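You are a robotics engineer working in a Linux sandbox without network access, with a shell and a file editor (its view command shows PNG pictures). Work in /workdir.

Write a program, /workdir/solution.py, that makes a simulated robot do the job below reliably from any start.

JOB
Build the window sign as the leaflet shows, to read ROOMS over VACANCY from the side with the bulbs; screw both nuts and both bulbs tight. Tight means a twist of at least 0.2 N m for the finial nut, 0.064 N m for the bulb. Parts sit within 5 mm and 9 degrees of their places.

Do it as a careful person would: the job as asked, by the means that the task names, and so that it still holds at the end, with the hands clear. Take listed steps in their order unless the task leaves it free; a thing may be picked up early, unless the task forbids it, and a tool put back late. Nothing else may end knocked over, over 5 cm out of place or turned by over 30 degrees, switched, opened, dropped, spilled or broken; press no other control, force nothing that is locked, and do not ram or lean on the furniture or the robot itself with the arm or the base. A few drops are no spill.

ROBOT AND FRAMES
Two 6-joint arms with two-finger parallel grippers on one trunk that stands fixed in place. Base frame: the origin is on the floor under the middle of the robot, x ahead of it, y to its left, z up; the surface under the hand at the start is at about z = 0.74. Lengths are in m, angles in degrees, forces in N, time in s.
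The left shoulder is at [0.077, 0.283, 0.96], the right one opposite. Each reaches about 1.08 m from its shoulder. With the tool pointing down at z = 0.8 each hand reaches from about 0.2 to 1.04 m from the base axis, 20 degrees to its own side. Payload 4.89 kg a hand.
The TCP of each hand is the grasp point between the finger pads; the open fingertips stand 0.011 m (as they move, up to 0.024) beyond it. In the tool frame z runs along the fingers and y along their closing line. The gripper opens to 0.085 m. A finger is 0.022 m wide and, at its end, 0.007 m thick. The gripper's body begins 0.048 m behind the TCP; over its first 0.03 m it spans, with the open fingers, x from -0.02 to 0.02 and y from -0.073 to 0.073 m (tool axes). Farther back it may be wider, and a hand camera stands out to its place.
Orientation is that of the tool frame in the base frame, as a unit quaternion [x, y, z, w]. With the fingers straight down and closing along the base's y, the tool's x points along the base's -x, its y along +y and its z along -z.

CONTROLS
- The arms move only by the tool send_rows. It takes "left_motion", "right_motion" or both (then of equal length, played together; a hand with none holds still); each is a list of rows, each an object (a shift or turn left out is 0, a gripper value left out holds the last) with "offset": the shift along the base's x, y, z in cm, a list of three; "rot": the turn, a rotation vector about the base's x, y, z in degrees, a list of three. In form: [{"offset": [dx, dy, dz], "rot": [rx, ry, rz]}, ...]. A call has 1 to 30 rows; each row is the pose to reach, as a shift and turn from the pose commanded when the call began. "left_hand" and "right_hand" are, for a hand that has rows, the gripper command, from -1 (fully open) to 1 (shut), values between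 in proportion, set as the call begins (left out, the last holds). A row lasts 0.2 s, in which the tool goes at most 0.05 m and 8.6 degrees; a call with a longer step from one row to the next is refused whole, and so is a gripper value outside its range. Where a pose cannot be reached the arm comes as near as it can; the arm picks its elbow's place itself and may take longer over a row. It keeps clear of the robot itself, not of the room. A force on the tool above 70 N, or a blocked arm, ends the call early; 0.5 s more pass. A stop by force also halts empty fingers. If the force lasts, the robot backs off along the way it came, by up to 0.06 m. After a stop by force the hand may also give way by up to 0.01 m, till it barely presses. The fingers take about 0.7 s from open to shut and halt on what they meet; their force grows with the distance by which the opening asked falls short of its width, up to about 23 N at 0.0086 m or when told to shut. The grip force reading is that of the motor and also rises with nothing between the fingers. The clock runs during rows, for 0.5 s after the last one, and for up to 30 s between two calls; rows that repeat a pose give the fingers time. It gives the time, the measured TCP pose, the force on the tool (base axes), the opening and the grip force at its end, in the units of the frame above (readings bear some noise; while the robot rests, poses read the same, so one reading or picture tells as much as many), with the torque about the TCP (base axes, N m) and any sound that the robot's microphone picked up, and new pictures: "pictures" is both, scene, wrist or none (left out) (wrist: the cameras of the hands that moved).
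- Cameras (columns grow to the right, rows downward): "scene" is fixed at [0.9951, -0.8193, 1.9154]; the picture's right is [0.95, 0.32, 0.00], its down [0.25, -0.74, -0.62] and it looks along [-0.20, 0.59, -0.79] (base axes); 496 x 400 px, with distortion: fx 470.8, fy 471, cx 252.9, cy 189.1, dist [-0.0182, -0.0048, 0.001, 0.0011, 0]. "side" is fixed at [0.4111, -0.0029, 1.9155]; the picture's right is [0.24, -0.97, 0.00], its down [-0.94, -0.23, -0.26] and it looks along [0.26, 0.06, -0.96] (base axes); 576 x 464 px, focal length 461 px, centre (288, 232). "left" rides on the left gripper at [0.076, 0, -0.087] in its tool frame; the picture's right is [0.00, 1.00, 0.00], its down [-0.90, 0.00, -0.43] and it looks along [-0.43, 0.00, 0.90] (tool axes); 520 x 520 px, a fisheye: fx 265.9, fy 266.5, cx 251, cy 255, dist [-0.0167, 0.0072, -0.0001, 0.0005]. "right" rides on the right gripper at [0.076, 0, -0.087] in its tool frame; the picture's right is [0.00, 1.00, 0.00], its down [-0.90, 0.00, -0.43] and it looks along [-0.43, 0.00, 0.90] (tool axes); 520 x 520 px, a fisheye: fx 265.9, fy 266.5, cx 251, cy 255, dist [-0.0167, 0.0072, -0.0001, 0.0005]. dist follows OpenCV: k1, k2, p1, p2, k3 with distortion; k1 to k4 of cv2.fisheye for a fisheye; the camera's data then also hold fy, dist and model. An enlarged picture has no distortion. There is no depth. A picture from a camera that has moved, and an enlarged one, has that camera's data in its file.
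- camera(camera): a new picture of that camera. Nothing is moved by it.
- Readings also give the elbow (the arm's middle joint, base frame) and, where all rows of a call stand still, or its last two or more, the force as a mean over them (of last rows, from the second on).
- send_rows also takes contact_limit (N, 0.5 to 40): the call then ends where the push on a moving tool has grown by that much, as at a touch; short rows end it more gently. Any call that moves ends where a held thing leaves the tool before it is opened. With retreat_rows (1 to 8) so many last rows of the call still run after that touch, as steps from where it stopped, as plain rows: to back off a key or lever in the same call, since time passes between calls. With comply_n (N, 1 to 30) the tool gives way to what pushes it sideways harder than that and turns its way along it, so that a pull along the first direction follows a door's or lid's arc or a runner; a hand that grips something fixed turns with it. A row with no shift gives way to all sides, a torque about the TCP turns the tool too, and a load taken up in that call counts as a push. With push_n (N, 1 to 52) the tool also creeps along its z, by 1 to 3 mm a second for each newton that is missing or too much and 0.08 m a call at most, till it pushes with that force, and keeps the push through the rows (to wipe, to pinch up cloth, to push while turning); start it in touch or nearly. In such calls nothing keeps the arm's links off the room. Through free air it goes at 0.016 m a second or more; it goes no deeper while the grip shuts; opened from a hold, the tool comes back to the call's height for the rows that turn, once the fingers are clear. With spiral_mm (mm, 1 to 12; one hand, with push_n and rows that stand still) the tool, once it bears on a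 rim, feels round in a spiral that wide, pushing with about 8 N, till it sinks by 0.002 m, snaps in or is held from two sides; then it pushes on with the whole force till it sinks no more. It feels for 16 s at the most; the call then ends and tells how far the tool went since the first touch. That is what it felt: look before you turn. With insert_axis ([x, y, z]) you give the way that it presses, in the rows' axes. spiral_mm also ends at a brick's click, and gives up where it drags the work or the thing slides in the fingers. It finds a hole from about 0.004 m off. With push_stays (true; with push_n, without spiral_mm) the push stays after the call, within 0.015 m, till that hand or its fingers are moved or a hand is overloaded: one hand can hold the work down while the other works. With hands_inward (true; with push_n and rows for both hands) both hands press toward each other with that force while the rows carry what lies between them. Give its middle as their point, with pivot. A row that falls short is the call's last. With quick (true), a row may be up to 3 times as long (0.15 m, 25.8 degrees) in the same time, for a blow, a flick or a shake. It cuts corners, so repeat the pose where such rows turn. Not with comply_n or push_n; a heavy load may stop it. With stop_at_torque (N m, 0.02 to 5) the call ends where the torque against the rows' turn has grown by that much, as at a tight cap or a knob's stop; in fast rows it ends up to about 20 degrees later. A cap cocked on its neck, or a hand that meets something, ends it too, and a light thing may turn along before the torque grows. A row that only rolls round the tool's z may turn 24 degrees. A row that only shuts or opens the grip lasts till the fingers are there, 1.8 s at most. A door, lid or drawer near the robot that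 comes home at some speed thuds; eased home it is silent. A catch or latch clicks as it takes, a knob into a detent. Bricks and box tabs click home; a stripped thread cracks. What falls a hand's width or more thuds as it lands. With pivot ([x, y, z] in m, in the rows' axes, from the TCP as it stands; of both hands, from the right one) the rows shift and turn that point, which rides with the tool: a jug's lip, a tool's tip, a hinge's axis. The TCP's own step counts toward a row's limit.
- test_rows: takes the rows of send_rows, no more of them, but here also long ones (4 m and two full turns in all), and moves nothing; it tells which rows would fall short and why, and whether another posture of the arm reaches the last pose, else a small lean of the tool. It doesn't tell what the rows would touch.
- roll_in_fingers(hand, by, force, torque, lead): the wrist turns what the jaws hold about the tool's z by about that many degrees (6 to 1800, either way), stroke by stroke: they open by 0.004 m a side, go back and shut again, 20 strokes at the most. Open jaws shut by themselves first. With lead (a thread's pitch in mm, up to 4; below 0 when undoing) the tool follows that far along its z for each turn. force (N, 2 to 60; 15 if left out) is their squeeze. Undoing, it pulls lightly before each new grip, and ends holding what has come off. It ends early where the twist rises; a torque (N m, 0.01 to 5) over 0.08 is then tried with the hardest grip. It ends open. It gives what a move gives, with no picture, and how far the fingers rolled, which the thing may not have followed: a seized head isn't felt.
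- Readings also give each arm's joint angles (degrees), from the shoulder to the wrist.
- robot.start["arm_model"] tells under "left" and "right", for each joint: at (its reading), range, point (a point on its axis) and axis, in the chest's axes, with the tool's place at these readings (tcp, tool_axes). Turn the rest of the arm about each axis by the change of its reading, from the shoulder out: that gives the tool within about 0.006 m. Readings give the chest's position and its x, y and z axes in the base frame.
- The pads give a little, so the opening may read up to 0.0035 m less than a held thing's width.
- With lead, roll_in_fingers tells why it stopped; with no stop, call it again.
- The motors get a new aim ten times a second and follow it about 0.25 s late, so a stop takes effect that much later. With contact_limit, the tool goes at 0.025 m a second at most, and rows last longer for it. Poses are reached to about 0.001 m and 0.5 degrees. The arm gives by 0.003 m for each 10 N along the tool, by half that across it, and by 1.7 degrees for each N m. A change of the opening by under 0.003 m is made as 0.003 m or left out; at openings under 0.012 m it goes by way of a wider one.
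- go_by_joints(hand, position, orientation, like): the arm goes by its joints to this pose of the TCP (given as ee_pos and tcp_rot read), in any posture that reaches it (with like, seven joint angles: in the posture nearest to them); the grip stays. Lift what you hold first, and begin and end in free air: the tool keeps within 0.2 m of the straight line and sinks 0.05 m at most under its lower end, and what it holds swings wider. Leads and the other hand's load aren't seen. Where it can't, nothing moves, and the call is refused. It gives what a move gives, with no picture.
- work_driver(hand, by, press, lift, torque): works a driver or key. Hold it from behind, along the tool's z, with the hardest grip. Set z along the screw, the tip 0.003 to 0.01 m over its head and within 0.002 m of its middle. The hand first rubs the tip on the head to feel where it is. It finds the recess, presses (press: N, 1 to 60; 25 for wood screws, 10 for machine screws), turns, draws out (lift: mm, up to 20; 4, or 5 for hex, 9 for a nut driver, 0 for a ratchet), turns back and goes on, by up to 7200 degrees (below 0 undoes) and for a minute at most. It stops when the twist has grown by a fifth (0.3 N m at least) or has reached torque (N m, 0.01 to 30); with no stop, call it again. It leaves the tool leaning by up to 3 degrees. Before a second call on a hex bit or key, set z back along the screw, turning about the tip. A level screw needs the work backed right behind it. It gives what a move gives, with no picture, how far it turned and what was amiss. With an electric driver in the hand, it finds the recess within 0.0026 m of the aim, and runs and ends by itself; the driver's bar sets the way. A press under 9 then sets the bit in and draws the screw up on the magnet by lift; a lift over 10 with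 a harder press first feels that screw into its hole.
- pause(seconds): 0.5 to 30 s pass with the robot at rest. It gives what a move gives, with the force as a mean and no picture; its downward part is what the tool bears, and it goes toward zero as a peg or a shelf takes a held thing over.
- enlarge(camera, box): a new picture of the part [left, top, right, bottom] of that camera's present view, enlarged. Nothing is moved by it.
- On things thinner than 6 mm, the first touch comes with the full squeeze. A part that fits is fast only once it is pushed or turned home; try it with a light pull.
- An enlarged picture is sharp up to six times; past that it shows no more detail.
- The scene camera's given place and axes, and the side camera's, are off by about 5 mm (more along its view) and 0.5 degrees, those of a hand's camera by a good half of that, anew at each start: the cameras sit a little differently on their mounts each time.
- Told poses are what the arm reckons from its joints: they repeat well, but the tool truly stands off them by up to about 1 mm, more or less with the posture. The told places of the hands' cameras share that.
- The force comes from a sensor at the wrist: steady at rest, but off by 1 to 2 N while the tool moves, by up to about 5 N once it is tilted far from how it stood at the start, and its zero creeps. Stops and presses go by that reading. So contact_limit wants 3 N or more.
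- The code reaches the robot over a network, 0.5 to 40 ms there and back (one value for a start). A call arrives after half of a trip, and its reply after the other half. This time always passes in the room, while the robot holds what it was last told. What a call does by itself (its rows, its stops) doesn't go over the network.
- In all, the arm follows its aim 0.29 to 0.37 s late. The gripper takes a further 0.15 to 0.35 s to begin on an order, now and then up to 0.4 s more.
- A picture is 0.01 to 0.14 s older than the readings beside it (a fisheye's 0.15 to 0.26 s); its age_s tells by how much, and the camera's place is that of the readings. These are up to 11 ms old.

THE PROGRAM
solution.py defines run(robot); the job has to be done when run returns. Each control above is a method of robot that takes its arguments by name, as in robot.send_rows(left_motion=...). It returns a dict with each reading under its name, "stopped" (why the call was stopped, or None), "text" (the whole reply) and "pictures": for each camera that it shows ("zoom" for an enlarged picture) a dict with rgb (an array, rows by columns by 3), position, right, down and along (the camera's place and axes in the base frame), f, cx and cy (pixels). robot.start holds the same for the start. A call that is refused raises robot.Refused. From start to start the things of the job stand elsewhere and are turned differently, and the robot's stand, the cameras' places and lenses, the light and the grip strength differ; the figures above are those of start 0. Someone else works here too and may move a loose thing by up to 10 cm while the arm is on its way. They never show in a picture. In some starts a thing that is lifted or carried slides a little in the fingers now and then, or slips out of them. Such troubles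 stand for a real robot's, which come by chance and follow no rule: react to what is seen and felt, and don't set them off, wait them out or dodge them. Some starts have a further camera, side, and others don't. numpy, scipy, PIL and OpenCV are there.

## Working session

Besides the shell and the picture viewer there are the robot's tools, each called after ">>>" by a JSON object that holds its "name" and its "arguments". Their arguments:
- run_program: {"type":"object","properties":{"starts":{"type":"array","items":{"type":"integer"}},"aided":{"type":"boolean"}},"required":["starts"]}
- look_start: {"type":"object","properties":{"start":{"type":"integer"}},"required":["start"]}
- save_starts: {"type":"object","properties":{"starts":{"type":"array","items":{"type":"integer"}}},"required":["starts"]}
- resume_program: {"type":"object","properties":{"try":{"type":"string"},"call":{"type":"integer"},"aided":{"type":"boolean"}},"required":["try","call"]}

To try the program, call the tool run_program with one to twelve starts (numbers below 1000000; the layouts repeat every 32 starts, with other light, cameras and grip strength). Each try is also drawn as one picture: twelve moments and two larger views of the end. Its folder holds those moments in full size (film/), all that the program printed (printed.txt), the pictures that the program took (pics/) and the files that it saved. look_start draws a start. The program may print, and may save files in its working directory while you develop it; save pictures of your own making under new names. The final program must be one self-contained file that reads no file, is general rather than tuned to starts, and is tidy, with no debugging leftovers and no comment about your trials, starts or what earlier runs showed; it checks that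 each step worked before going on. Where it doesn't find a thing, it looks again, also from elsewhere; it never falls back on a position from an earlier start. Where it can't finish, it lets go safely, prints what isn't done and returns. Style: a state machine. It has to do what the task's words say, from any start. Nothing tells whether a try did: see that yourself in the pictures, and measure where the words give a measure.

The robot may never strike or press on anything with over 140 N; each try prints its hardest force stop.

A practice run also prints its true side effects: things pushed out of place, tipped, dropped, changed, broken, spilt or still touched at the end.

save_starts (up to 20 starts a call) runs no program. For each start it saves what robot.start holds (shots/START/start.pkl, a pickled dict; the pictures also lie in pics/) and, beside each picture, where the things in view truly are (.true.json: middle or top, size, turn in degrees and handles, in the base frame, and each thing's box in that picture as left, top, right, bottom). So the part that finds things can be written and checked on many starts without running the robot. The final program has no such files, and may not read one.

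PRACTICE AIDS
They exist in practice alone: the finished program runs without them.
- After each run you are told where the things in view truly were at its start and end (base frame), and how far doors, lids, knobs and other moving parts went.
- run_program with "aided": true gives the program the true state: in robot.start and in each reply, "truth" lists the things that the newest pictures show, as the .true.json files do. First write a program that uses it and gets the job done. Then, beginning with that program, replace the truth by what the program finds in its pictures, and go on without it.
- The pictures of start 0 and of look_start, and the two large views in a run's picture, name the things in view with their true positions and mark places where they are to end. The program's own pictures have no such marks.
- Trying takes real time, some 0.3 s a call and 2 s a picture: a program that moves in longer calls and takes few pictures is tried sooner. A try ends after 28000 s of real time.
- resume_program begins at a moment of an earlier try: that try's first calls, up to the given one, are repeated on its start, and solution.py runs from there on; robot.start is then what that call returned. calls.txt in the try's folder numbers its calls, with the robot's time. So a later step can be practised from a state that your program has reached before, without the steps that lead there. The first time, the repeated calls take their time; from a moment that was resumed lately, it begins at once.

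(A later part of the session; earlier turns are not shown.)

```bash
cd /workdir && sed -n 480,1003p src/h_job.py
```

```text
                arm.lens.learn_cast([view for view in views if view.lens is arm.lens])
            self.table = table_top(views)
        self.restock(views, *self.table, ('foot', 'leaflet'))
        if not self.all('foot'):
            return self.take_stock
        self.calibrated = self.calibrated or all(self.calibrate(arm, views) for arm in self.arms[::-1])
        if not self.calibrated:
            self.things.remove(self.foot)
            return self.take_stock
        self.restock(views, *self.table)
        for tile in self.all('tile'):
            if not tile.seat and not tile.letter:
                read_tile(tile, views, self.cover(tile), LETTERS)
        return self.choose

    def choose(self):
        """Take up the first step of the leaflet that is not done."""
        if self.short():
            return self.take_stock
        waiting = next(([seat for seat in step if not seat.done] for step in self.steps
                        if not all(seat.done for seat in step)), None)
        if not waiting:
            return self.check_sign
        if not self.within_reach(self.foot.pose, 16):
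            return self.draw_foot
        self.seat = next((seat for seat in waiting if seat.part), None)
        if self.seat:
            return self.tighten
        parts = [part for part in self.all(waiting[0].kind)
                 if not part.seat and (not part.letter or self.open_seats(part))]
        if not parts:
            return self.take_stock
        self.part = min(parts, key=self.precedence)
        return self.examine

    def precedence(self, part):
        """Parts that gave no trouble come first, then those that lie on others, then the nearest."""
        trouble = part.setbacks + 2.5 * self.is_racked(part) - 0.5 * (0 < part.moves < 6)
        return trouble, part.hull[:, 2].min() < TABLE + 12, part.middle[0]

    def within_reach(self, foot, bend):
        """Whether an upright hand comes to every thread of a foot at this pose, with the elbow still so bent."""
        stations = [self.station(seat, foot) for seat in self.seats if seat.kind in THREADS]
        tools = [frame(station + HOVER * Z, tool_rotation(0)) for station in stations]
        return all(any((arm.solve(tool) or [0])[0] > bend for arm in self.arms) for tool in tools)

    def draw_foot(self):
        """Slide the foot toward the robot by as little as brings its threads within reach."""
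        foot, loose = self.foot, self.movable()
        riding = [thing for thing in self.things if thing.seat]
        fixed, others = Space(self.but(foot, *loose, *riding)), Space(self.but(foot, *riding))
        slab, options = Solids(foot.solids.rows[:1]), []
        for shift in grid(np.arange(-120, 1, 5), np.arange(-90, 91, 10), [0]):
            if self.within_reach(shifted(foot.pose, shift), 22):
                path = Solids.join([slab.moved(frame(share * shift)) for share in (0.3, 0.65, 1)])
                if path.distance(fixed.points).min() > 8:
                    blockers = sum(path.distance(part.hull).min() < HAND_ROOM + 6 for part in loose)
                    options.append((length(shift) + 40 * blockers, shift, path))
        for _, shift, path in sorted(options, key=lambda option: option[0]):
            move = cheapest(best_move(*(Holds(arm, 'foot', pose, grips('foot'), others)
                                        for pose in (foot.pose, shifted(foot.pose, shift)))) for arm in self.arms)
            if move:
                dbg('  shift', shift, move.arm.name)
                self.part, self.seat, self.move = foot, None, move
                self.sightings = self.review(foot.middle)
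                return self.clear_away([path]) or self.pick
        raise GiveUp('the foot cannot be brought within reach')

    def examine(self):
        """Look at the chosen part and its neighbours."""
        views = self.review(self.part.middle)
        if self.part not in self.things:
            return self.choose
        self.sightings = self.close_look(self.part, views)
        return self.plan

    def plan(self):
        """Find a way into a seat: straight, by way of a clear spot, or after putting right what hinders both."""
        part = self.part
        seats, rests = self.open_seats(part), rests_of(part.kind)
        if part.letter and not seats:
            return self.choose
        if not seats and self.is_racked(part):
            raise Setback('the tile in the rack cannot be read')
        self.move, self.seat = self.ways(part.kind, part.pose, seats, self.but(part))
        self.move = self.move or self.way_aside(part, rests[:1], seats)
        if self.move:
            dbg('  plan', self.move.arm.name, str(self.seat), self.move.cost, 'pick', yaw_and_lean(self.move.start @ self.move.grip.tool), 'place', self.move.goal[:3, 3], yaw_and_lean(self.move.goal @ self.move.grip.tool), carry(self.move.grip.tool, tip_reach(self.move.grip.width) * Z))
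            return self.pick
        move, _ = self.ways(part.kind, part.pose, seats, self.but(part, *self.movable()))
        state = move and self.clear_away([open_hand(move.grip.width).moved(pose @ move.grip.tool)
                                          for pose in (move.start, move.goal)], [part])
        if state:
            return state
        if part.kind in LONG and tilt_of(part.pose) > 40:
            self.move, self.seat = self.way_across(part), seats[0]
        if not self.move:
            self.move, self.seat = self.way_aside(part, rests), None
        dbg('  note plan B', self.move and (self.move.arm.name, self.move.grip.width, self.move.goal is not None and tilt_of(self.move.goal)), tilt_of(part.pose))
        return self.pick if self.move else self.draw_out

    def draw_out(self):
        """Draw a part that the fingers cannot get round into the open, with their tips on its top."""
        part, space = self.part, Space(self.but(self.part))
        hull = part.hull
        top = hull[np.argmax(hull[:, 2] - 0.7 * length((hull - part.middle)[:, :2]))]
        ways = [turn(bearing * Z) @ (45, 0, 0) for bearing in range(0, 360, 15)]
        way = max(ways, key=lambda way: sum(space.gap(part.shape.solids, shifted(part.pose, share * way))
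                                            for share in (0.15, 0.4, 0.7, 1)) - 0.1 * way @ unit(top - (650, 0, TABLE)))
        for lean, arm, yaw in itertools.product((0, 20, 40), self.arms[::1 if top[1] > 0 else -1], range(0, 360, 30)):
            rotation = tool_rotation(yaw, lean * unit(np.cross(top - arm.shoulder, Z)))
            tool = frame(top - tip_reach(0) * rotation[:, 2], rotation)
            stops = tool, shifted(tool, way), shifted(tool, HOVER * Z)
            if all(space.room(arm, stop, hand_solids(0), TABLE - 15) > 2 for stop in stops):
                break
        else:
            raise Setback(f'the {part.kind} cannot be reached')
        self.use(arm)
        self.travel(arm, shifted(tool, HOVER * Z), 0)
        self.go(arm, shifted(tool, 14 * Z))
        arm.move(shifted(tool, -6 * Z), step=2, contact_limit=4)
        arm.move(shifted(arm.aim, -1.5 * Z), rest=1)
        dbg('  note drag', way, arm.name, lean, arm.pose[2, 3] - tool[2, 3], arm.reading('force'))
        arm.move(shifted(arm.aim, way), step=4, contact_limit=15)
        self.go(arm, shifted(arm.aim, HOVER * Z), step=10)
        self.things.remove(part)
        self.review(part.middle + way / 2, thorough=True)
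        return self.choose

    def pick(self):
        """Look once more from just above the part, then close the fingers on it."""
        part, arm, grip = self.part, self.move.arm, self.move.grip
        part.pose = min(twins(part.kind, part.pose), key=lambda pose: length(turn_of(pose @ inverse(self.move.start))))
        self.use(arm)
        self.travel(arm, shifted(part.pose @ grip.tool, HOVER * Z), grip.width + FINGER_ROOM)
        if not self.refit(part, self.sightings + [arm.look(part.hull)], 0.62 if part.setbacks < 1 else 0.35):
            raise Setback(f'the {part.kind} is not where it was')
        tool = part.pose @ grip.tool
        self.go(arm, shifted(tool, 0.6 * HOVER * Z))
        self.go(arm, tool, rest=1, contact_limit=8)
        self.close_on(arm, grip)
        if part.kind == 'foot':
            return self.slide
        arm.take(part, grip.tool)
        self.attempts = 0
        if part.hull[:, 2].min() < TABLE + 10 and np.abs(part.pose[2, :3]).max() > 0.995:
            part.home = part.pose
        self.go(arm, shifted(tool, 20 * Z), step=7)
        self.go(arm, shifted(tool, HOVER * Z), rest=2)
        self.regard(arm)
        self.goal = self.move.goal
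        return self.deliver

    def close_on(self, arm, grip):
        """Shut the fingers, and check by their opening that they have the part."""
        arm.grip(0)
        dbg('  shut', arm.width, arm.reading('force'), arm.reading('grasp_force'))
        if not grip.width - 4 < arm.width < grip.width + 2.5:
            arm.grip(grip.width + FINGER_ROOM)
            raise Setback(f'the fingers missed the {self.part.kind}')

    def slide(self):
        """Draw the foot over the table by the ridge of its pockets."""
        arm, foot = self.move.arm, self.foot
        before, way = arm.pose, (self.move.goal[:3, 3] - foot.pose[:3, 3]) * (1, 1, 0)
        stopped = arm.move(shifted(arm.aim, way), step=5, rest=2, contact_limit=30)
        arm.grip(self.move.grip.width + FINGER_ROOM)
        self.shift_foot(shifted(foot.pose, (arm.pose[:3, 3] - before[:3, 3]) * (1, 1, 0)))
        self.go(arm, shifted(arm.aim, HOVER * Z))
        views = self.views(foot.hull, [(-0.4, 0.4, 1), (-0.4, -0.4, 1)], 430)
        moved, quality = confirm('foot', foot.pose, views, self.but(foot))
        dbg('  slid', moved.pose[:3, 3] - foot.pose[:3, 3], heading(moved.pose[:, 0]), quality, stopped)
        if stopped or quality < 0.35:
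            raise Setback(stopped or 'the foot did not follow the hand')
        self.shift_foot(moved.pose)
        return self.choose

    def deliver(self):
        """Choose where the part goes as it now lies in the fingers: to its seat, the other hand or a clear spot."""
        arm = next(arm for arm in self.arms if arm.load)
        self.use(arm)
        if arm.slid:
            self.glance(arm)
        part, space, held = arm.load, self.space(), [Grip(inverse(arm.grasp), arm.span, 0)]
        if self.seat:
            cost, goal = Holds(arm, part.kind, self.seat_pose(self.seat), held, space, ENTRY[part.kind] + 20).best(0)
            if cost < np.inf:
                self.goal = inverse(self.base(self.seat).pose) @ goal
                return self.approach
            if part.kind in LONG and exchange(arm, held[0], part.kind, Space([])):
                return self.hand_over
            self.seat = self.goal = None
        spots = (pose for rest in rests_of(part.kind)
                 for pose in free_poses(rest, part.kind, space, self.table, part.middle))
        for pose in itertools.chain([pose for pose in (self.goal, part.home) if pose is not None], spots):
            cost, goal = Holds(arm, part.kind, pose, held, space).best(0)
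            if (cost < np.inf and not overlaps(Thing(part.kind, pose), self.but())
                    and space.route(arm, shifted(goal @ held[0].tool, HOVER * Z)) is not None):
                self.goal = goal
                return self.set_down
        raise GiveUp(f'there is nowhere to put the {part.kind}')

    def hand_over(self):
        """Pass the part to the other hand, which takes it by a more upright grip."""
        giver, taker, part = self.arm, self.arm.other, self.arm.load
        pose, grip = exchange(giver, Grip(inverse(giver.grasp), giver.span, 0), part.kind, Space([]))
        self.travel(giver, pose @ inverse(giver.grasp))
        self.regard(giver)
        tool = part.pose @ grip.tool
        self.travel(taker, tool @ frame(-STAND_OFF * Z), grip.width + FINGER_ROOM)
        try:
            self.go(taker, tool @ frame(-30 * Z))
            self.go(taker, tool, rest=1, contact_limit=6)
            self.close_on(taker, grip)
        except Setback:
            taker.move(tool @ frame(-STAND_OFF * Z), step=15)
            raise
        giver.load, self.arm = None, taker
        taker.take(part, grip.tool)
        giver.grip(giver.span + FINGER_ROOM)
        self.go(giver, giver.aim @ frame(-STAND_OFF * Z), step=15)
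        self.regard(taker)
        self.doubt(taker)
        return self.deliver

    def release(self, arm):
        """Let go of the load and lift the hand clear of it."""
        part = arm.load
        part.pose, arm.load = arm.pose @ arm.grasp, None
        arm.grip(arm.span + FINGER_ROOM - 2)
        self.go(arm, shifted(arm.aim, 20 * Z), step=10)
        self.go(arm, shifted(arm.aim, (HOVER - 20) * Z), rest=2)

    def set_down(self):
        """Put the part on its clear spot, and look how it has come to rest."""
        arm, part = self.arm, self.part
        self.travel(arm, shifted(self.goal @ inverse(arm.grasp), HOVER * Z))
        self.regard(arm)
        if arm.slid:
            return self.deliver
        tool = self.goal @ inverse(arm.grasp)
        self.go(arm, shifted(tool, 12 * Z))
        arm.move(shifted(tool, -1 * Z), step=2, contact_limit=3)
        self.release(arm)
        part.pose, part.moves = self.goal, part.moves + 1
        self.review(part.middle)
        return self.choose

    def over_seat(self, height):
        """The tool pose that holds the part so high over where it first meets its seat."""
        lift = height + ENTRY[self.seat.kind] - LOOSE.get(self.seat.kind, 0)
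        return shifted(self.base(self.seat).pose @ self.goal @ inverse(self.arm.grasp), lift * Z)

    def approach(self):
        """Find the seat afresh with the hand turned as it will be there, and the part's place in the fingers."""
        arm, base = self.arm, self.base(self.seat)
        pose, end = self.vantage(arm, self.over_seat(0), base)
        dbg('  vantage', pose[:3, 3] - self.over_seat(0)[:3, 3])
        self.travel(arm, pose, within=np.inf)
        self.regard(arm)
        if arm.slid:
            return self.deliver
        self.sightings = [self.look(arm, end, 45)]
        self.sight(base, self.sightings)
        self.travel(arm, self.over_seat(20))
        return self.insert

    def insert(self):
        """Line the part up with its seat by sight, and lower it in gently."""
        arm, part, base = self.arm, self.part, self.base(self.seat)
        self.regard(arm)
        self.square(arm, self.over_seat(8), np.degrees(0.65 / part.shape.radius))
        view = self.regard(arm, part.pose[:3, 3] + grid((-35, 35), (-35, 35), (-15,)))
        if arm.slid:
            return self.deliver
        self.sight(base, self.sightings + [view])
        along = unit(np.cross(arm.aim[:3, 1], Z))
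        axes, entry = np.array([along, np.cross(Z, along)]), ENTRY[part.kind] - LOOSE.get(part.kind, 0)
        way = (base.pose @ self.goal)[:3, 3] - part.pose[:3, 3] + ATTEMPTS[self.attempts] @ axes
        way[:2] += INJECT if 'INJECT' in globals() else 0  # dev
        dbg('  peck', self.attempts, way, turn_of(part.pose @ inverse(base.pose @ self.goal)))
        self.lower(arm, shifted(arm.aim, way + 0.3 * Z), entry)
        self.regard(arm)
        underside = part.shape.hull[part.shape.hull[:, 2] < 2]
        height = (carry(part.pose, underside) - carry(base.pose @ self.goal, underside))[:, 2].max()
        dbg('  height', height)
        if height < np.clip(0.45 * entry, 2.6, 6):
            self.release(arm)
            return self.inspect
        self.go(arm, shifted(arm.aim, (entry + 20 - min(height, entry) / 2) * Z), step=5)
        self.attempts += 1
        self.doubt(arm)
        if self.attempts == len(ATTEMPTS):
            self.seat = self.goal = None
            raise Setback(f'the {part.kind} does not go into its seat')
        return self.deliver

    def square(self, arm, tool, within):
        """Come to a pose, anew until the hand's yaw is within so much of it."""
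        aim = tool
        for _ in range(7):
            self.go(arm, aim, rest=3)
            error = turn_of(arm.pose @ inverse(tool))[2]
            dbg('  square', error)
            if abs(error) < within:
                break
            aim = nudged(aim, np.r_[0, 0, 0, -0.4 * error * Z], aim[:3, 3])
            self.go(arm, nudged(aim, np.r_[4 * Z, 1.5 * Z], aim[:3, 3]))

    def lower(self, arm, bottom, entry):
        """Lower the load as far as it will go, feeling round for the way on wherever it catches."""
        self.go(arm, shifted(bottom, (entry + 2.5) * Z), rest=1)
        for _ in range(6):
            below = shifted(arm.aim, (bottom - arm.aim)[2, 3] * Z)
            arm.move(below, step=2 if entry < 40 else 4, rest=2, contact_limit=6)
            dbg('  lowered', arm.pose[2, 3] - bottom[2, 3], (arm.pose[:3, 3] - bottom[:3, 3])[:2], turn_of(arm.pose @ inverse(bottom)), arm.reading('force'), arm.reading('moment'))
            if arm.pose[2, 3] < bottom[2, 3] + 1.5 or not arm.holds or not self.feel(arm):
                return

    @staticmethod
    def feel(arm):
        """Go round in small circles with a light push; tells whether the load sank."""
        start = arm.aim
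        for radius, first in itertools.product((1.3, 2.3), (0, 180)):
            arm.follow([shifted(start, turn(bearing * Z) @ (radius, 0, -1.7)) for bearing in first + 45 * np.arange(5)])
            if arm.pose[2, 3] < start[2, 3] - 1.1:
                arm.move(shifted(arm.aim, (arm.pose - arm.aim)[:3, 3] * (1, 1, 0)))
                return True
        arm.move(start)
        return False

    def gauge(self, seat, part, views):
        """The part's pose from pictures of its seat, or None, and its height over its final place if it sits true."""
        shape, others = part.shape, self.cover(part)
        final = shifted(self.seat_pose(seat), -LOOSE.get(seat.kind, 0) * Z)
        guess = scan(shape, final, views, others, grid([0], [0], np.arange(-1, ENTRY[seat.kind] + 3, 0.7)), [0 * Z])
        fits = [fit(shape, one, views, others, (1, 1, 3, 3, 3, 1), (2.5, 1.5, 1, 0.7, 0.5)) for one in (guess, final)]
        if max(agreement for _, agreement in fits) < 0.6:
            fits.append(tumble(shape, fits[0][0], views, others))
        pose, agreement = max(fits, key=lambda option: option[1])
        off = carry(inverse(final) @ pose, shape.hull) - shape.hull
        dbg('  gauge', str(seat), off.mean(0), turn_of(inverse(final) @ pose), agreement)
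        dbg_view('gauge', views[-1], shape, pose, others)  # dev
        if agreement < 0.5:
            return None, np.inf
        true = length(off.mean(0)[:2]) < 4 and angle(pose[:3, 2], Z) < 6 and np.ptp(off[:, 2]) < 5
        return pose, off[:, 2].mean() if true else np.inf

    def examine_seat(self, seat, part):
        """Gauge a seat from where the hand is and from the front; in doubt, from further sides too."""
        hull, front = carry(self.seat_pose(seat), part.shape.hull), self.foot.pose[:3, 1]
        views = [self.look(self.arm, hull, 25)]
        for bearing in (20, -50, 80):
            toward = Z + 0.8 * turn(bearing * Z) @ front * np.sign(-front[0])
            views += self.views(hull, [toward], 230 + part.shape.radius, 30, [self.arm] if bearing == 20 else None)
            pose, height = self.gauge(seat, part, views)
            if height <= LOOSE.get(seat.kind, 0) + seat.play and len(views) > 1:
                break
        return pose, height

    def lose(self, part, pose):
        """Note that a part is not in its seat, but at a pose or, with None, nobody knows where."""
        if part.seat:
            part.seat.part, part.seat.done, part.seat = None, False, None
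        if pose is None:
            self.things.remove(part)
        else:
            part.pose = pose

    def inspect(self):
        """See that the part that was let go sits in its seat."""
        part, seat = self.part, self.seat
        pose, height = self.examine_seat(seat, part)
        if height > LOOSE.get(seat.kind, 0) + seat.play:
            self.lose(part, pose)
            raise Setback(f'the {seat} does not sit')
        part.pose = shifted(self.seat_pose(seat), (height - LOOSE[seat.kind]) * Z if seat.kind in THREADS else 0)
        part.seat, seat.part, seat.done, self.surveys = seat, part, seat.kind not in THREADS, 0
        return self.choose

    def tighten(self):
        """Screw the part in the seat down until it is tight."""
        seat, part, thread = self.seat, self.seat.part, THREADS[self.seat.kind]
        self.part = part
        station = self.station(seat, self.foot.pose)
        for things in (self.but(part), self.but(part, *self.movable())):
            yaws, arm = max(((turning_room(arm, station, thread.width, Space(things)), arm) for arm in self.arms),
                            key=lambda option: (len(option[0]), station[1] * option[1].side))
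            if len(yaws) >= 8:
                break
        sweep = [open_hand(thread.width).moved(frame(station, tool_rotation(yaw))) for yaw in yaws]
        if len(yaws) < 6 or Space(self.but(part)).gap(Solids.join(sweep), frame()) < 3:
            state = self.clear_away(sweep)
            if not state:
                raise Setback(f'there is no room to turn the {seat}')
            return state
        self.use(arm)
        self.travel(arm, frame(station + HOVER * Z, tool_rotation(yaws[0])), thread.width + FINGER_ROOM)
        middle = part.middle
        if not self.refit(part, [arm.look(part.hull, 12)], 0.35):
            raise Setback(f'the {seat} is not where it was')
        part.pose, shift = shifted(part.pose, middle - part.middle), (part.middle - middle) * (1, 1, 0)
        self.shift_foot(shifted(self.foot.pose, shift))
        start = frame(self.station(seat, self.foot.pose), tool_rotation(yaws[0]))
        self.go(arm, start, rest=1, contact_limit=8)
        dbg('  screw', arm.name, yaws[0], yaws[-1])
        left = middle[2] - carry(self.foot.pose @ seat.pose, part.shape.middle)[2]
        tight = self.screw(arm, thread, yaws[0] - yaws[-1] - 30, 360 * max(left, 0) / thread.pitch)
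        self.go(arm, shifted(start, HOVER * Z), step=15, rest=2)
        pose, height = self.examine_seat(seat, part)
        if height > seat.play or not tight:
            if height > LOOSE[seat.kind] - 1.5 and part.setbacks >= 1:
                self.lose(part, pose)
            raise Setback(f'the {seat} is not tight yet')
        part.pose, seat.done = self.foot.pose @ seat.pose, True
        return self.choose

    def screw(self, arm, thread, stroke, due):
        """Roll the part between the fingers; tells whether the twist rose to the torque asked.

        Past the angle at which the part is due to be down, less and less is asked, since a weak grip slips first.
        """
        start, rolled = arm.aim, 0.0
        while rolled < due + 1100:
            torque = float(np.interp(rolled, (due, due + 550), thread.torques))
            reply = arm.call('roll_in_fingers', hand=arm.name, by=stroke, force=15, torque=torque, lead=thread.pitch)
            arm.aim, rolled = arm.pose, rolled + max(reply['fingers rolled'], 20)
            if reply['stopped']: dbg('  rolled', rolled, due, torque, reply['fingers rolled'], reply['stopped'], arm.width, arm.pose[:3, 3] - start[:3, 3], yaw_and_lean(arm.pose))
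            self.go(arm, start, width=thread.width + FINGER_ROOM)
            if reply['stopped']:
                return 'torque asked' in reply['stopped']
        return False

    def back_off(self, arm):
        """Take a hand that is low or hemmed in up and, at the end of its reach, toward its shoulder."""
        arm.aim = arm.pose
        if not arm.load and arm.width < 20:
            arm.grip(30)
        low = carry(arm.aim, arm.body.corners)[:, 2].min() < TABLE + POST_TOP + 20
        if low or self.space().route(arm, arm.rest) is None:
            inward = unit((arm.shoulder - arm.aim[:3, 3]) * (1, 1, 0))
            goals = [shifted(arm.aim, HOVER * Z + by * inward) for by in (0, 15, 30, -30, 60)]
            arm.move(next(filter(arm.solve, goals), goals[0]), step=5, contact_limit=12)

    def recover(self):
        """Get the hand clear, and look afresh at the place where it went wrong."""
        arm, part, seat = self.arm.other if self.arm.other.load else self.arm, self.part, self.seat
        place, dropped = arm.pose[:3, 3], arm.load and not arm.holds
        if part:
            part.setbacks += 1
        if dropped:
            arm.load = None
            self.things.remove(part)
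        elif part and not arm.load:
            place = part.middle
        for each in (arm, arm.other):
            self.back_off(each)
        if not self.calibrated:
            return self.take_stock
        if dropped and seat and length((place - self.seat_pose(seat)[:3, 3])[:2]) < 40:
            part.pose = self.seat_pose(seat)
            self.things.append(part)
            return self.inspect
        self.review(place, thorough=True)
        if arm.load:
            if part.setbacks >= 3:
                self.seat = self.goal = part.home = None
            return self.deliver
        return self.inspect if seat and seat.part is part is not None and not seat.done else self.choose

    def check_sign(self):
        """Look over the finished sign from both sides; only the board can still be put right."""
        front = self.foot.pose[:3, 1] * 0.7
        for end in (-1, 1):
            seats = [seat for seat in self.seats if (seat.pose[0, 3] > 0) == (end > 0)]
            views = self.views(carry(self.foot.pose, (end * 100, 0, 80)), [Z - front, Z + front], 380, 125)
            for seat in seats:
                part = seat.part
                pose, height = self.gauge(seat, part, views)
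                if height > seat.play:
                    pose, height = self.examine_seat(seat, part)
                if height > seat.play and seat.kind == 'board':
                    self.lose(part, pose)
                    raise Setback('the board does not sit')
                seat.done = height <= seat.play
        for arm in self.arms:
            self.park(arm)
        return None

    def put_down(self, arm):
        """Let go of the load on a clear spot or, failing that, on whatever lies under it."""
        self.seat = self.goal = None
        arm.slid, arm.likeness, self.part = False, 0.0, arm.load
        try:
            set_down = self.deliver()
            set_down()
        except (GiveUp, *TROUBLES) as trouble:
            print(f'put_down: {trouble}')
        if arm.load:
            lowest = carry(arm.aim, arm.body.corners)[:, 2].min()
            arm.move(shifted(arm.aim, (TABLE - lowest) * Z), step=4, contact_limit=4)
            self.release(arm)

    def stop(self):
        """Put down what is held, and take the hands away."""
        for arm in sorted(self.arms, key=lambda arm: not arm.load):
            try:
                if arm.load:
                    self.put_down(arm)
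                self.back_off(arm)
                self.park(arm)
            except TROUBLES as trouble:
                print(f'The {arm.name} hand stays where it is: {trouble}')


def run(robot):
    job = Job(robot)
    try:
        job.run(job.take_stock)
    except GiveUp as reason:
        print(f'Stopping: {reason}')
        job.stop()
    undone = [str(seat) for seat in job.seats if not seat.done]
    print('Not done: ' + ', '.join(undone) if undone else 'The sign is built.')
```

```bash
cd /workdir && cat ds.py | head -40; cat dev/drop.py; python ds.py 034 2>&1 | cut -c1-200 | head -120
```

```text
# ds.py RUN... : compact story of drop runs
import sys,glob,re
for r in sys.argv[1:]:
  for run in sorted(glob.glob(f'/workdir/runs/{r}*')):
    L=open(run+'/log.txt').read().splitlines();print('==',run.split('/')[-1],[l for l in L if l[0]=='@'][-1]);out=[];n=0;seen=False
    for l in L:
        w=l.split()
        if l[0]=='@':
            n=w[0][1:];st=w[4]
            if st in('set_down','hand_over','draw_out') and seen or st=='take_stock' and int(n)>0: out.append(st)
            continue
        if 'DROP' in l: print('   ',' '.join(out)[:420]);out=[f'@{n} DROP {w[2]}'];seen=True
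        elif w[0]=='!!' and 'injected' not in l: out.append(f'[{n} '+' '.join(w[1:])[:60]+']')
        elif w[0]=='found' and seen:
            v=re.findall(r'-?\d+\.?\d*',l);out.append(f'{w[1][:3]}(z{float(v[2]):.0f} {v[6]}'+(f' t{v[-1]}' if ' T[' in l else '')+')')
        elif w[0]=='short' and seen and 0: out.append('-')
    print('   ',' '.join(out)[:620])
import random
_travel=Bench.travel;_rng=None;_todo=None;_n={}
def travel(self,arm,goal,width=None,within=5.0):
    global _rng,_todo
    if _rng is None:
        _rng=random.Random(int(abs(self.arms[0].robot.start['left_ee_pos'][0])*1e4)+SEED);_todo={k:set(_rng.sample(range(n),m)) for k,(n,m) in KINDS.items()};_n.update({k:-1 for k in KINDS})
    k=arm.load and arm.load.kind
    if k in _todo and _STATE[0]=='approach' and not _STATE[1]:
        _STATE[1]=True;_n[k]+=1
        if _n[k] in _todo[k]:
            way=self.space().route(arm,goal);n=_rng.randrange(1,len(way)+1);way+=[goal]*3
            arm.follow(way[:n]);arm.follow(way[n:n+2],arm.span+8);arm.grip(0);dbg('  note DROP',k,arm.load.letter,carry(arm.pose@arm.grasp,arm.load.shape.middle))
            raise Setback('dropped (injected)')
    _travel(self,arm,goal,width,within)
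Bench.travel=travel
_STATE=[None,False];_ds=dbg_state
def dbg_state(job,state):
    _STATE[:]=state.__name__,False;_ds(job,state)
def tighten(self):
    self.seat.done=True;return self.choose
Job.tighten=tighten
def check_sign(self): return None
Job.check_sign=check_sign
MOST_SETBACKS=30
SEED=3;KINDS={'tile':(8,2),'bulb':(2,1),'pillar':(2,1),'nut':(2,1),'rail':(1,1),'board':(1,1)}
== 034_start141 @372 p131 t813 r706 deliver tile Y
    
    @72 DROP bulb bul(z753 0.87 t93) set_down bul(z753 0.90 t93) set_down bul(z753 0.84 t93) til(z772 0.95 t0)
    @263 DROP tile til(z746 0.88 t90) til(z785 0.74 t0) til(z774 0.43 t90) til(z746 0.91 t90) set_down draw_out til(z752 0.74 t90) til(z793 0.45 t0) til(z774 0.43 t90) til(z746 0.94 t90) [372 Stopping
== 034_start161 @936 p326 t1847 r1364 check_sign board 
    
    @77 DROP bulb bul(z753 0.89 t93) set_down
    @276 DROP tile til(z772 0.95 t0)
    @331 DROP tile til(z746 0.88 t90) til(z852 0.80 t0) til(z838 0.42 t0) til(z744 0.91 t90) set_down
    @477 DROP pillar pil(z751 0.89 t90) pil(z767 0.42 t0) pil(z779 0.33 t0) pil(z749 0.80 t90)
    @577 DROP rail rai(z750 0.84 t0)
    @639 DROP nut nut(z754 0.84 t0)
    @730 DROP board boa(z803 0.97 t23) boa(z803 0.94 t23) [756 pick: stopped in row 1 (left hand): the force on the tool ch] boa(z803 0.91 t24) [784 pick: stopped in row 1 (left hand): the force on th
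== 034_start163 @1526 p493 t3790 r2663 choose board 
    
    @106 DROP bulb bul(z751 0.86 t93) bul(z752 0.85 t93) draw_out bul(z753 0.85 t93) set_down
    @271 DROP tile til(z803 0.88 t0) til(z774 0.61 t84) til(z788 0.47 t0) til(z778 0.96 t84) set_down set_down
    @391 DROP tile til(z772 0.51 t90) set_down set_down til(z776 0.96 t90) set_down
    @620 DROP pillar [624 inspect: the right pillar does not sit] pil(z750 0.81 t90) pil(z759 0.68 t90) pil(z770 0.68 t90) pil(z750 0.84 t90)
    @725 DROP rail rai(z756 0.90 t90) rai(z766 0.32 t90) rai(z756 0.83 t90) hand_over nut(z754 0.65 t0)
    @845 DROP nut nut(z757 0.52 t90) take_stock nut(z756 0.59 t90) nut(z753 0.89 t90)
    @1006 DROP board boa(z757 0.51 t67) boa(z860 0.48 t67) boa(z892 0.42 t67) boa(z758 0.77 t67) draw_out boa(z744 0.85 t90) boa(z760 0.44 t90) boa(z858 0.32 t90) boa(z744 0.94 t90) boa(z744 0.97 t90)
== 034_start165 @988 p328 t2146 r1614 deliver rail 
    
    @103 DROP bulb bul(z753 0.93 t93) set_down
    @243 DROP tile til(z747 0.87 t90) til(z788 0.57 t0) til(z826 0.55 t0) til(z746 0.98 t90) set_down set_down [341 deliver: the tile cannot be made out in the fingers] set_down
    @454 DROP tile [458 inspect: the tile Y does not sit] til(z772 0.57 t0) til(z800 0.86 t0) til(z776 0.56 t0) til(z776 0.51 t0) til(z799 0.64 t0) draw_out til(z775 0.84 t90) til(z746 0.81 t90) til(z
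    @739 DROP pillar [743 inspect: the right pillar does not sit] pil(z779 0.74 t67) pil(z767 0.58 t67) pil(z767 0.31 t67) pil(z762 0.73 t67)
    @870 DROP rail rai(z750 0.60 t4) [888 pick: the rail is not where it was] [905 pick: the rail is not where it was] [921 pick: the rail is not where it was] hand_over set_down rai(z765 0.98 t85) [9
== 034_start168 @217 p86 t685 r879 take_stock  
    take_stock take_stock take_stock take_stock [217 Stopping: not found: board] [217 Not done: left bulb, right bulb, tile V, tile A, tile C, til]
== 034_start171 @1116 p379 t2492 r1832 take_stock board 
    
    @72 DROP bulb bul(z753 0.91 t93) set_down
    @185 DROP tile til(z772 0.96 t0)
    @351 DROP tile til(z746 0.88 t90) til(z852 0.46 t0) til(z852 0.35 t0) til(z746 0.85 t90) set_down set_down set_down set_down set_down
    @630 DROP pillar pil(z773 0.91 t0)
    @689 DROP rail rai(z750 0.99 t0)
    @750 DROP nut nut(z754 0.86 t0) [797 pick: the nut is not where it was] nut(z754 0.89 t0) set_down
    @881 DROP board boa(z808 0.44 t114) take_stock boa(z758 0.64 t114) boa(z822 0.39 t114) take_stock boa(z757 0.76 t114) boa(z807 0.51 t114) take_stock boa(z758 0.48 t114) take_stock boa(z757 0.76 t1
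```

```bash
cd /workdir && cat lg.py; ls runs/034_start165 | head; python lg.py 034_start165 330 420 | cut -c1-220 | head -120
```

```text
# lg.py RUN a b [regex to drop] : log lines between calls
import sys,re,glob
run=glob.glob(f'/workdir/runs/{sys.argv[1]}*')[0];a,b=int(sys.argv[2]),int(sys.argv[3]);drop=sys.argv[4] if len(sys.argv)>4 else 'square|vantage';n=0
for l in open(run+'/log.txt'):
    if l[0]=='@':
        n=int(l.split()[0][1:]);l=' '.join(w for w in l.split() if not re.match(r'[tr]\d',w))
    if a<=n<=b and not re.search(drop,l): print(l.rstrip()[:170])
calls.txt
film
film.png
log.txt
ov0024refit.jpg
ov0025refit.jpg
ov0026regard.jpg
ov0027regard.jpg
ov0028sight.jpg
ov0029regard.jpg
@341 p114 deliver tile A
  regard [0.07 -0 0.07] [-0 -0.01 0] 0.09 0.09 12.00
!! deliver: the tile cannot be made out in the fingers
@344 p115 recover tile A
  gone ()
@356 p119 deliver tile A
  regard [0.52 -1.48 0.24] [-0.06 -0.05 -0.06] 0.34 0.34 12.00
  glance [1.41 -0.56 0.87] [0.01 0.47 -0.01] 0.98 31.75 49.77 T[-0.5 1.7 -0.3] 0/50
  regard [-0.54 -1.56 -0.85] [-0.05 0 -0.1] 0.39 0.39 12.00
@362 p122 set_down tile A
  regard [-0.01 -0.12 -0.04] [-0.04 -0.02 0.05] 0.39 0.39 12.00
  gone ()
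@379 p127 choose tile A
@379 p127 examine tile
  refit tile [685.3 538.5 771.99] [0.14 0.86 -0.05] [-0 -0 0.28] 0.82 T[1.4 1.4 -0.1] 158/0
  read N [0 0 0] 0.78 0.12
@385 p129 plan tile N
  plan left tile N 3.09 pick (-21.63,[-0 -0 0]) place [787.48 16.67 767.35] (90.07,[-0.01 -0 0]) [0 0 36]
@385 p129 pick tile N
  refit tile [685.44 539.36 771.94] [-0.71 -0.89 -0.82] [0 0 -0.14] 0.99 T[0.7 0.5 -0.9] 158/0
  shut 13.70 [0.4 0.2 1.1] 26.40
  regard [-0.11 -0.58 -0.54] [-0.11 -0.06 0.02] 0.93 0.93 13.70
@393 p131 deliver tile N
@393 p131 approach tile N
  regard [0.19 -0.04 -1.01] [-0.01 0.22 0.03] 0.96 0.96 13.70
  sight foot [0.93 -0.99 -0.07] -0.13 0.83
@397 p133 insert tile N
  regard [0.12 0.04 -0.31] [-0.01 0.05 0.03] 0.94 0.94 13.70
  regard [0.06 -0.02 -0.05] [0.02 -0.05 0.03] 0.97 0.97 13.70
  sight foot [0.49 0.05 0.1] -0.16 0.88
  peck 0 [0.66 -1.22 -16.57] [0.25 -0.06 -0.15]
  lowered 0.55 [-0.62 -0.43] [0.29 -0.03 -0.35] [0 0.1 1.9] [0.04 -0.03 -0.02]
  regard [0.01 -0.03 0.08] [0.04 0.04 0.02] 0.93 0.93 13.70
  height 0.39
@406 p136 inspect tile N
  gauge tile N [0.67 -0.24 0.67] [0.24 0.02 0.23] 0.95
@409 p138 choose tile N
@409 p138 examine tile
  refit tile [868.94 364.13 771.98] [-0.03 0.23 -0.17] [0 -0 -0.24] 0.96 T[0.9 1.4 -0.2] 124/0
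  read C [0 0 0] 0.41 0.29
@416 p140 plan tile C
  plan left tile C 3.50 pick (-56.32,[0 -0 0]) place [788.5 -29.37 767.4] (89.78,[-0.01 -0 0]) [0 0 36]
@416 p140 pick tile C
  refit tile [868.91 364.36 771.81] [-0.41 -0.26 -0.31] [0 -0 0.07] 0.99 T[0.5 1.1 -0.5] 124/0
  shut 13.70 [0.5 0 1.5] 26.80
  regard [-0.56 -0.52 -0.87] [-0.36 0.04 0.07] 0.97 0.97 13.70
```

```bash
cd /workdir && python lg.py 034_start165 421 745 'square|vantage|regard|sight|lowered|peck|shut|refit|deliver|approach' | cut -c1-170 | head -170
```

```text
@429 p144 insert tile C
  height 0.35
@438 p147 inspect tile C
  gauge tile C [-0 0.08 0.11] [0.19 -0.05 -0.04] 0.95
@441 p149 choose tile C
@441 p149 examine tile
  read Y [0 0 0] 0.82 0.08
@446 p151 plan tile Y
  plan left tile Y 3.40 pick (0.25,[0 -0 0]) place [788.42 -74.28 767.34] (89.89,[-0.01 -0.01 0]) [0 0 40]
@446 p151 pick tile Y
  note DROP tile Y [799.2 -49.51 892.71]
@457 p153 recover tile Y
@458 p153 inspect tile Y
  gauge tile Y [-14.46 1.41 -15.08] [3.32 28.3 0.61] 0.48
  gauge tile Y [0.12 0.16 3.09] [0.02 -0.14 0.07] 0.36
  gauge tile Y [0.25 -0.06 3.33] [-0.17 -0.13 0.68] 0.38
!! inspect: the tile Y does not sit
@467 p157 recover tile Y
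  gone ()
  found tile [951.47 206.87 772] [0 0 46.43] 0.57 T[33.5 49.9 -0] -102/0
@475 p161 choose tile Y
@475 p161 examine tile
  gone ((tile,[951 207 772]))
  short of tile (([1102 322 772],0.46),([975 102 778],0.42),([987 -28 778],0.30))
  found tile [816.79 -7.94 799.99] [0 -0 -110.56] 0.86 T[0.8 0.1 -0] -111/0
  found tile [969.23 227.78 775.99] [-72.33 67.27 72.33] 0.56 T[51.2 70.8 4] -102/0
  found tile [983.63 -40.29 776.01] [-71.51 67.82 71.51] 0.51 T[167.6 -32.3 -24] -111/0
  found tile [815.64 -8.4 799.05] [-0.15 -0.13 -110.88] 0.64 T[-0.4 -0.4 -1] -111/0
  read A [0 0 0] 0.55 0.18
@498 p169 plan tile A
  plan left tile A 8.90 pick (-102.38,[0 -0 0]) place [788.67 60.72 767.31] (-90.11,[-0.01 -0.01 0]) [0 0 36]
@498 p169 pick tile A
@510 p173 insert tile A
  height 0.67
@519 p176 inspect tile A
  gauge tile A [-0.05 0.05 0.29] [-0.25 -0.2 -0.21] 0.93
@522 p178 choose tile A
@522 p178 examine tile
  read Y [0 0 0] 0.47 0.49
@529 p180 plan tile Y
  note plan B None 0.17
@529 p180 draw_out tile Y
  note drag [45 0 0] right 0 -0.02 [-0.2 -0.9 4.2]
  TRUE 534 letter y tile [867 -31 747] -144.00 90
  gone ()
  short of tile (([849 -29 772],0.44),([868 -15 772],0.41),([851 -10 772],0.37))
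  found tile [1106.34 -161.49 774.65] [-67.31 2.6 162.51] 0.84 T[239.3 -130.5 27.6] -144/90
  found tile [866.56 -30.81 745.99] [86.79 28.04 28.04] 0.81 T[-0.4 0.2 -1] -144/90
  found tile [783.02 25.58 852.01] [69.01 69.46 -69.01] 0.49 T[-4 11.6 52] -90/0
  short of tile (([1092 -149 835],0.64),([1066 -167 839],0.45),([1075 -165 852],0.31))
  found tile [866.45 -30.68 745.8] [86.82 27.92 27.92] 0.97 T[-0.5 0.3 -1.2] -144/90
@559 p190 choose tile Y
@559 p190 examine tile
  read Y [0 0 180] 0.84 0.10
@564 p192 plan tile Y
  note plan B (right,40.00,90.00) 90.00
@564 p192 pick tile Y
@572 p194 set_down tile Y
@581 p196 choose tile Y
@581 p196 examine tile Y
  read Y [0 0 0] 0.85 0.09
@585 p198 plan tile Y
  plan right None 103.77 pick (30.13,[15.06 -25.95 0]) place [632 -45 740] (90.00,[-60 0 0]) [0 -3.46 36]
@585 p198 pick tile Y
@593 p200 set_down tile Y
@604 p202 choose tile Y
@604 p202 examine tile Y
  read Y [0 0 0] 0.81 0.09
@608 p204 plan tile Y
  plan right tile Y 1.93 pick (0.53,[-0 0 0]) place [788.64 -74.69 767.19] (89.97,[-0.01 -0 0]) [0 0 36]
@608 p204 pick tile Y
@620 p208 insert tile Y
  height 0.88
@629 p211 inspect tile Y
  gauge tile Y [-0.78 0.3 0.33] [-0.1 0.01 -0.25] 0.92
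@632 p213 choose tile Y
@632 p213 examine tile A
  found tile [735.52 -236.77 759.87] [-0.28 90 0.28] 0.63 T[-0.5 -0.8 -0.1] 119/90
  read A [0 0 180] 0.85 0.11
@643 p218 plan tile A
  plan right None 78.02 pick (0.36,[-0.19 30 0]) place [782 -390 740] (-60.00,[-51.96 -30 0]) [-6.93 0 40]
@643 p218 pick tile A
  glance [-2.21 0.01 -1.53] [-0.01 -0.2 0] 0.66 32.04 89.85 T[-1.3 2.4 -0.3] -86/90
@659 p223 set_down tile A
  SOUND (heard: thud)
  TRUE 660 letter c tile [633 -11 747] -67.00 90
!! set_down: the tile cannot be made out in the fingers
@662 p224 recover tile A
  gone ()
  glance [1.61 -0.74 3.88] [0.01 0.81 0.01] 0.94 31.75 61.92 T[-1.2 -1.5 0.8] 0/62
@685 p231 set_down tile A
@696 p233 choose tile A
@696 p233 examine tile A
  read A [0 0 0] 0.81 0.10
@701 p235 plan tile A
  plan right tile A 21.56 pick (120.44,[-12.93 -7.6 0]) place [786.03 149.65 767.16] (-89.97,[14.99 0 -0]) [-0.52 0 42.07]
@701 p235 pick tile A
@715 p239 insert tile A
  height 0.75
@724 p242 inspect tile A
  gauge tile A [0.52 0 -0.56] [-0.56 -0.24 0.15] 0.92
@727 p244 choose tile A
@727 p244 examine pillar
  round 217.13 (219.63,215.64,217.98)
@731 p246 plan pillar
  plan right right pillar 32.32 pick (-105.98,[14.42 -4.13 0]) place [787.58 -122.24 767.29] (67.23,[-13.84 5.8 0]) [-1.04 0 40.14]
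@731 p246 pick pillar
  SOUND (heard: thud)
  TRUE 741 pillar [857 -124 762] -104.00 67
  note DROP pillar None [787.57 -122.1 938.04]
@742 p248 recover pillar
@743 p248 inspect pillar
  gauge right pillar [9.47 0.92 26.57] [26.3 11.27 -0.4] 0.19
  gauge right pillar [7.62 -2.86 25.79] [-0.49 -0.1 6] 0.20
  gauge right pillar [-7.9 9.82 18.55] [-5.99 -8.73 3.2] 0.10
!! inspect: the right pillar does not sit
```

```bash
cd /workdir && python lg.py 034_start165 643 696 'xxx' | cut -c1-170; sed -n 645,664p runs/034_start165/calls.txt | cut -c1-330
```

```text
@643 p218 plan tile A
  plan right None 78.02 pick (0.36,[-0.19 30 0]) place [782 -390 740] (-60.00,[-51.96 -30 0]) [-6.93 0 40]
@643 p218 pick tile A
  refit tile [735.52 -236.77 759.87] [-0.47 -1.23 -0.26] [0 0 0.77] 0.39 T[-1 -2 -0.4] 119/90
  shut 13.70 [-0.9 -2.6 0.5] 26.80
  regard [0.36 2.42 -0.12] [0.09 0.01 0.13] 0.39 0.39 13.70
@651 p220 deliver tile A
  regard [-0.04 0.09 -0.06] [0.02 -0.01 -0.02] 0.39 0.39 13.70
  glance [-2.21 0.01 -1.53] [-0.01 -0.2 0] 0.66 32.04 89.85 T[-1.3 2.4 -0.3] -86/90
  regard [-0.05 -0.65 0.09] [-0.01 -0 -0.06] 0.31 0.31 13.70
@659 p223 set_down tile A
  SOUND (heard: thud)
  TRUE 660 letter c tile [633 -11 747] -67.00 90
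  regard [2.4 0.08 1.73] [0.01 1.78 0.01] 0.12 0.22 13.70
!! set_down: the tile cannot be made out in the fingers
@662 p224 recover tile A
  gone ()
@675 p228 deliver tile A
  regard [1.4 -2 0.25] [-0.09 -0.11 -0.07] 0.65 0.65 13.70
  glance [1.61 -0.74 3.88] [0.01 0.81 0.01] 0.94 31.75 61.92 T[-1.2 -1.5 0.8] 0/62
  regard [-0.98 -1.01 -1.43] [-0.04 0 -0.05] 0.93 0.93 13.70
@685 p231 set_down tile A
  regard [0.17 -0.07 -0.61] [0.02 0.03 -0.04] 0.97 0.97 13.70
@696 p233 choose tile A
@696 p233 examine tile A
  refit tile [782 -390 772] [-1.03 0.71 0.12] [-0 0 0.44] 0.96 T[-1 -0.3 0.1] 120/0
  read A [0 0 0] 0.81 0.10
645 1366.4 s enlarge
646 1367.5 s send_rows
647 1369.5 s send_rows
648 1371.6 s send_rows
649 1372.9 s send_rows
650 1374.2 s send_rows
651 1374.2 s enlarge
652 1377.3 s send_rows
653 1377.3 s enlarge
654 1382.6 s send_rows
655 1383.5 s send_rows
656 1383.5 s enlarge
657 1388.3 s send_rows
658 1389.2 s send_rows
659 1389.5 s enlarge
660 1394.3 s send_rows
661 1395.5 s send_rows
662 1395.5 s enlarge
663 1398.5 s send_rows
664 1403.2 s send_rows
```

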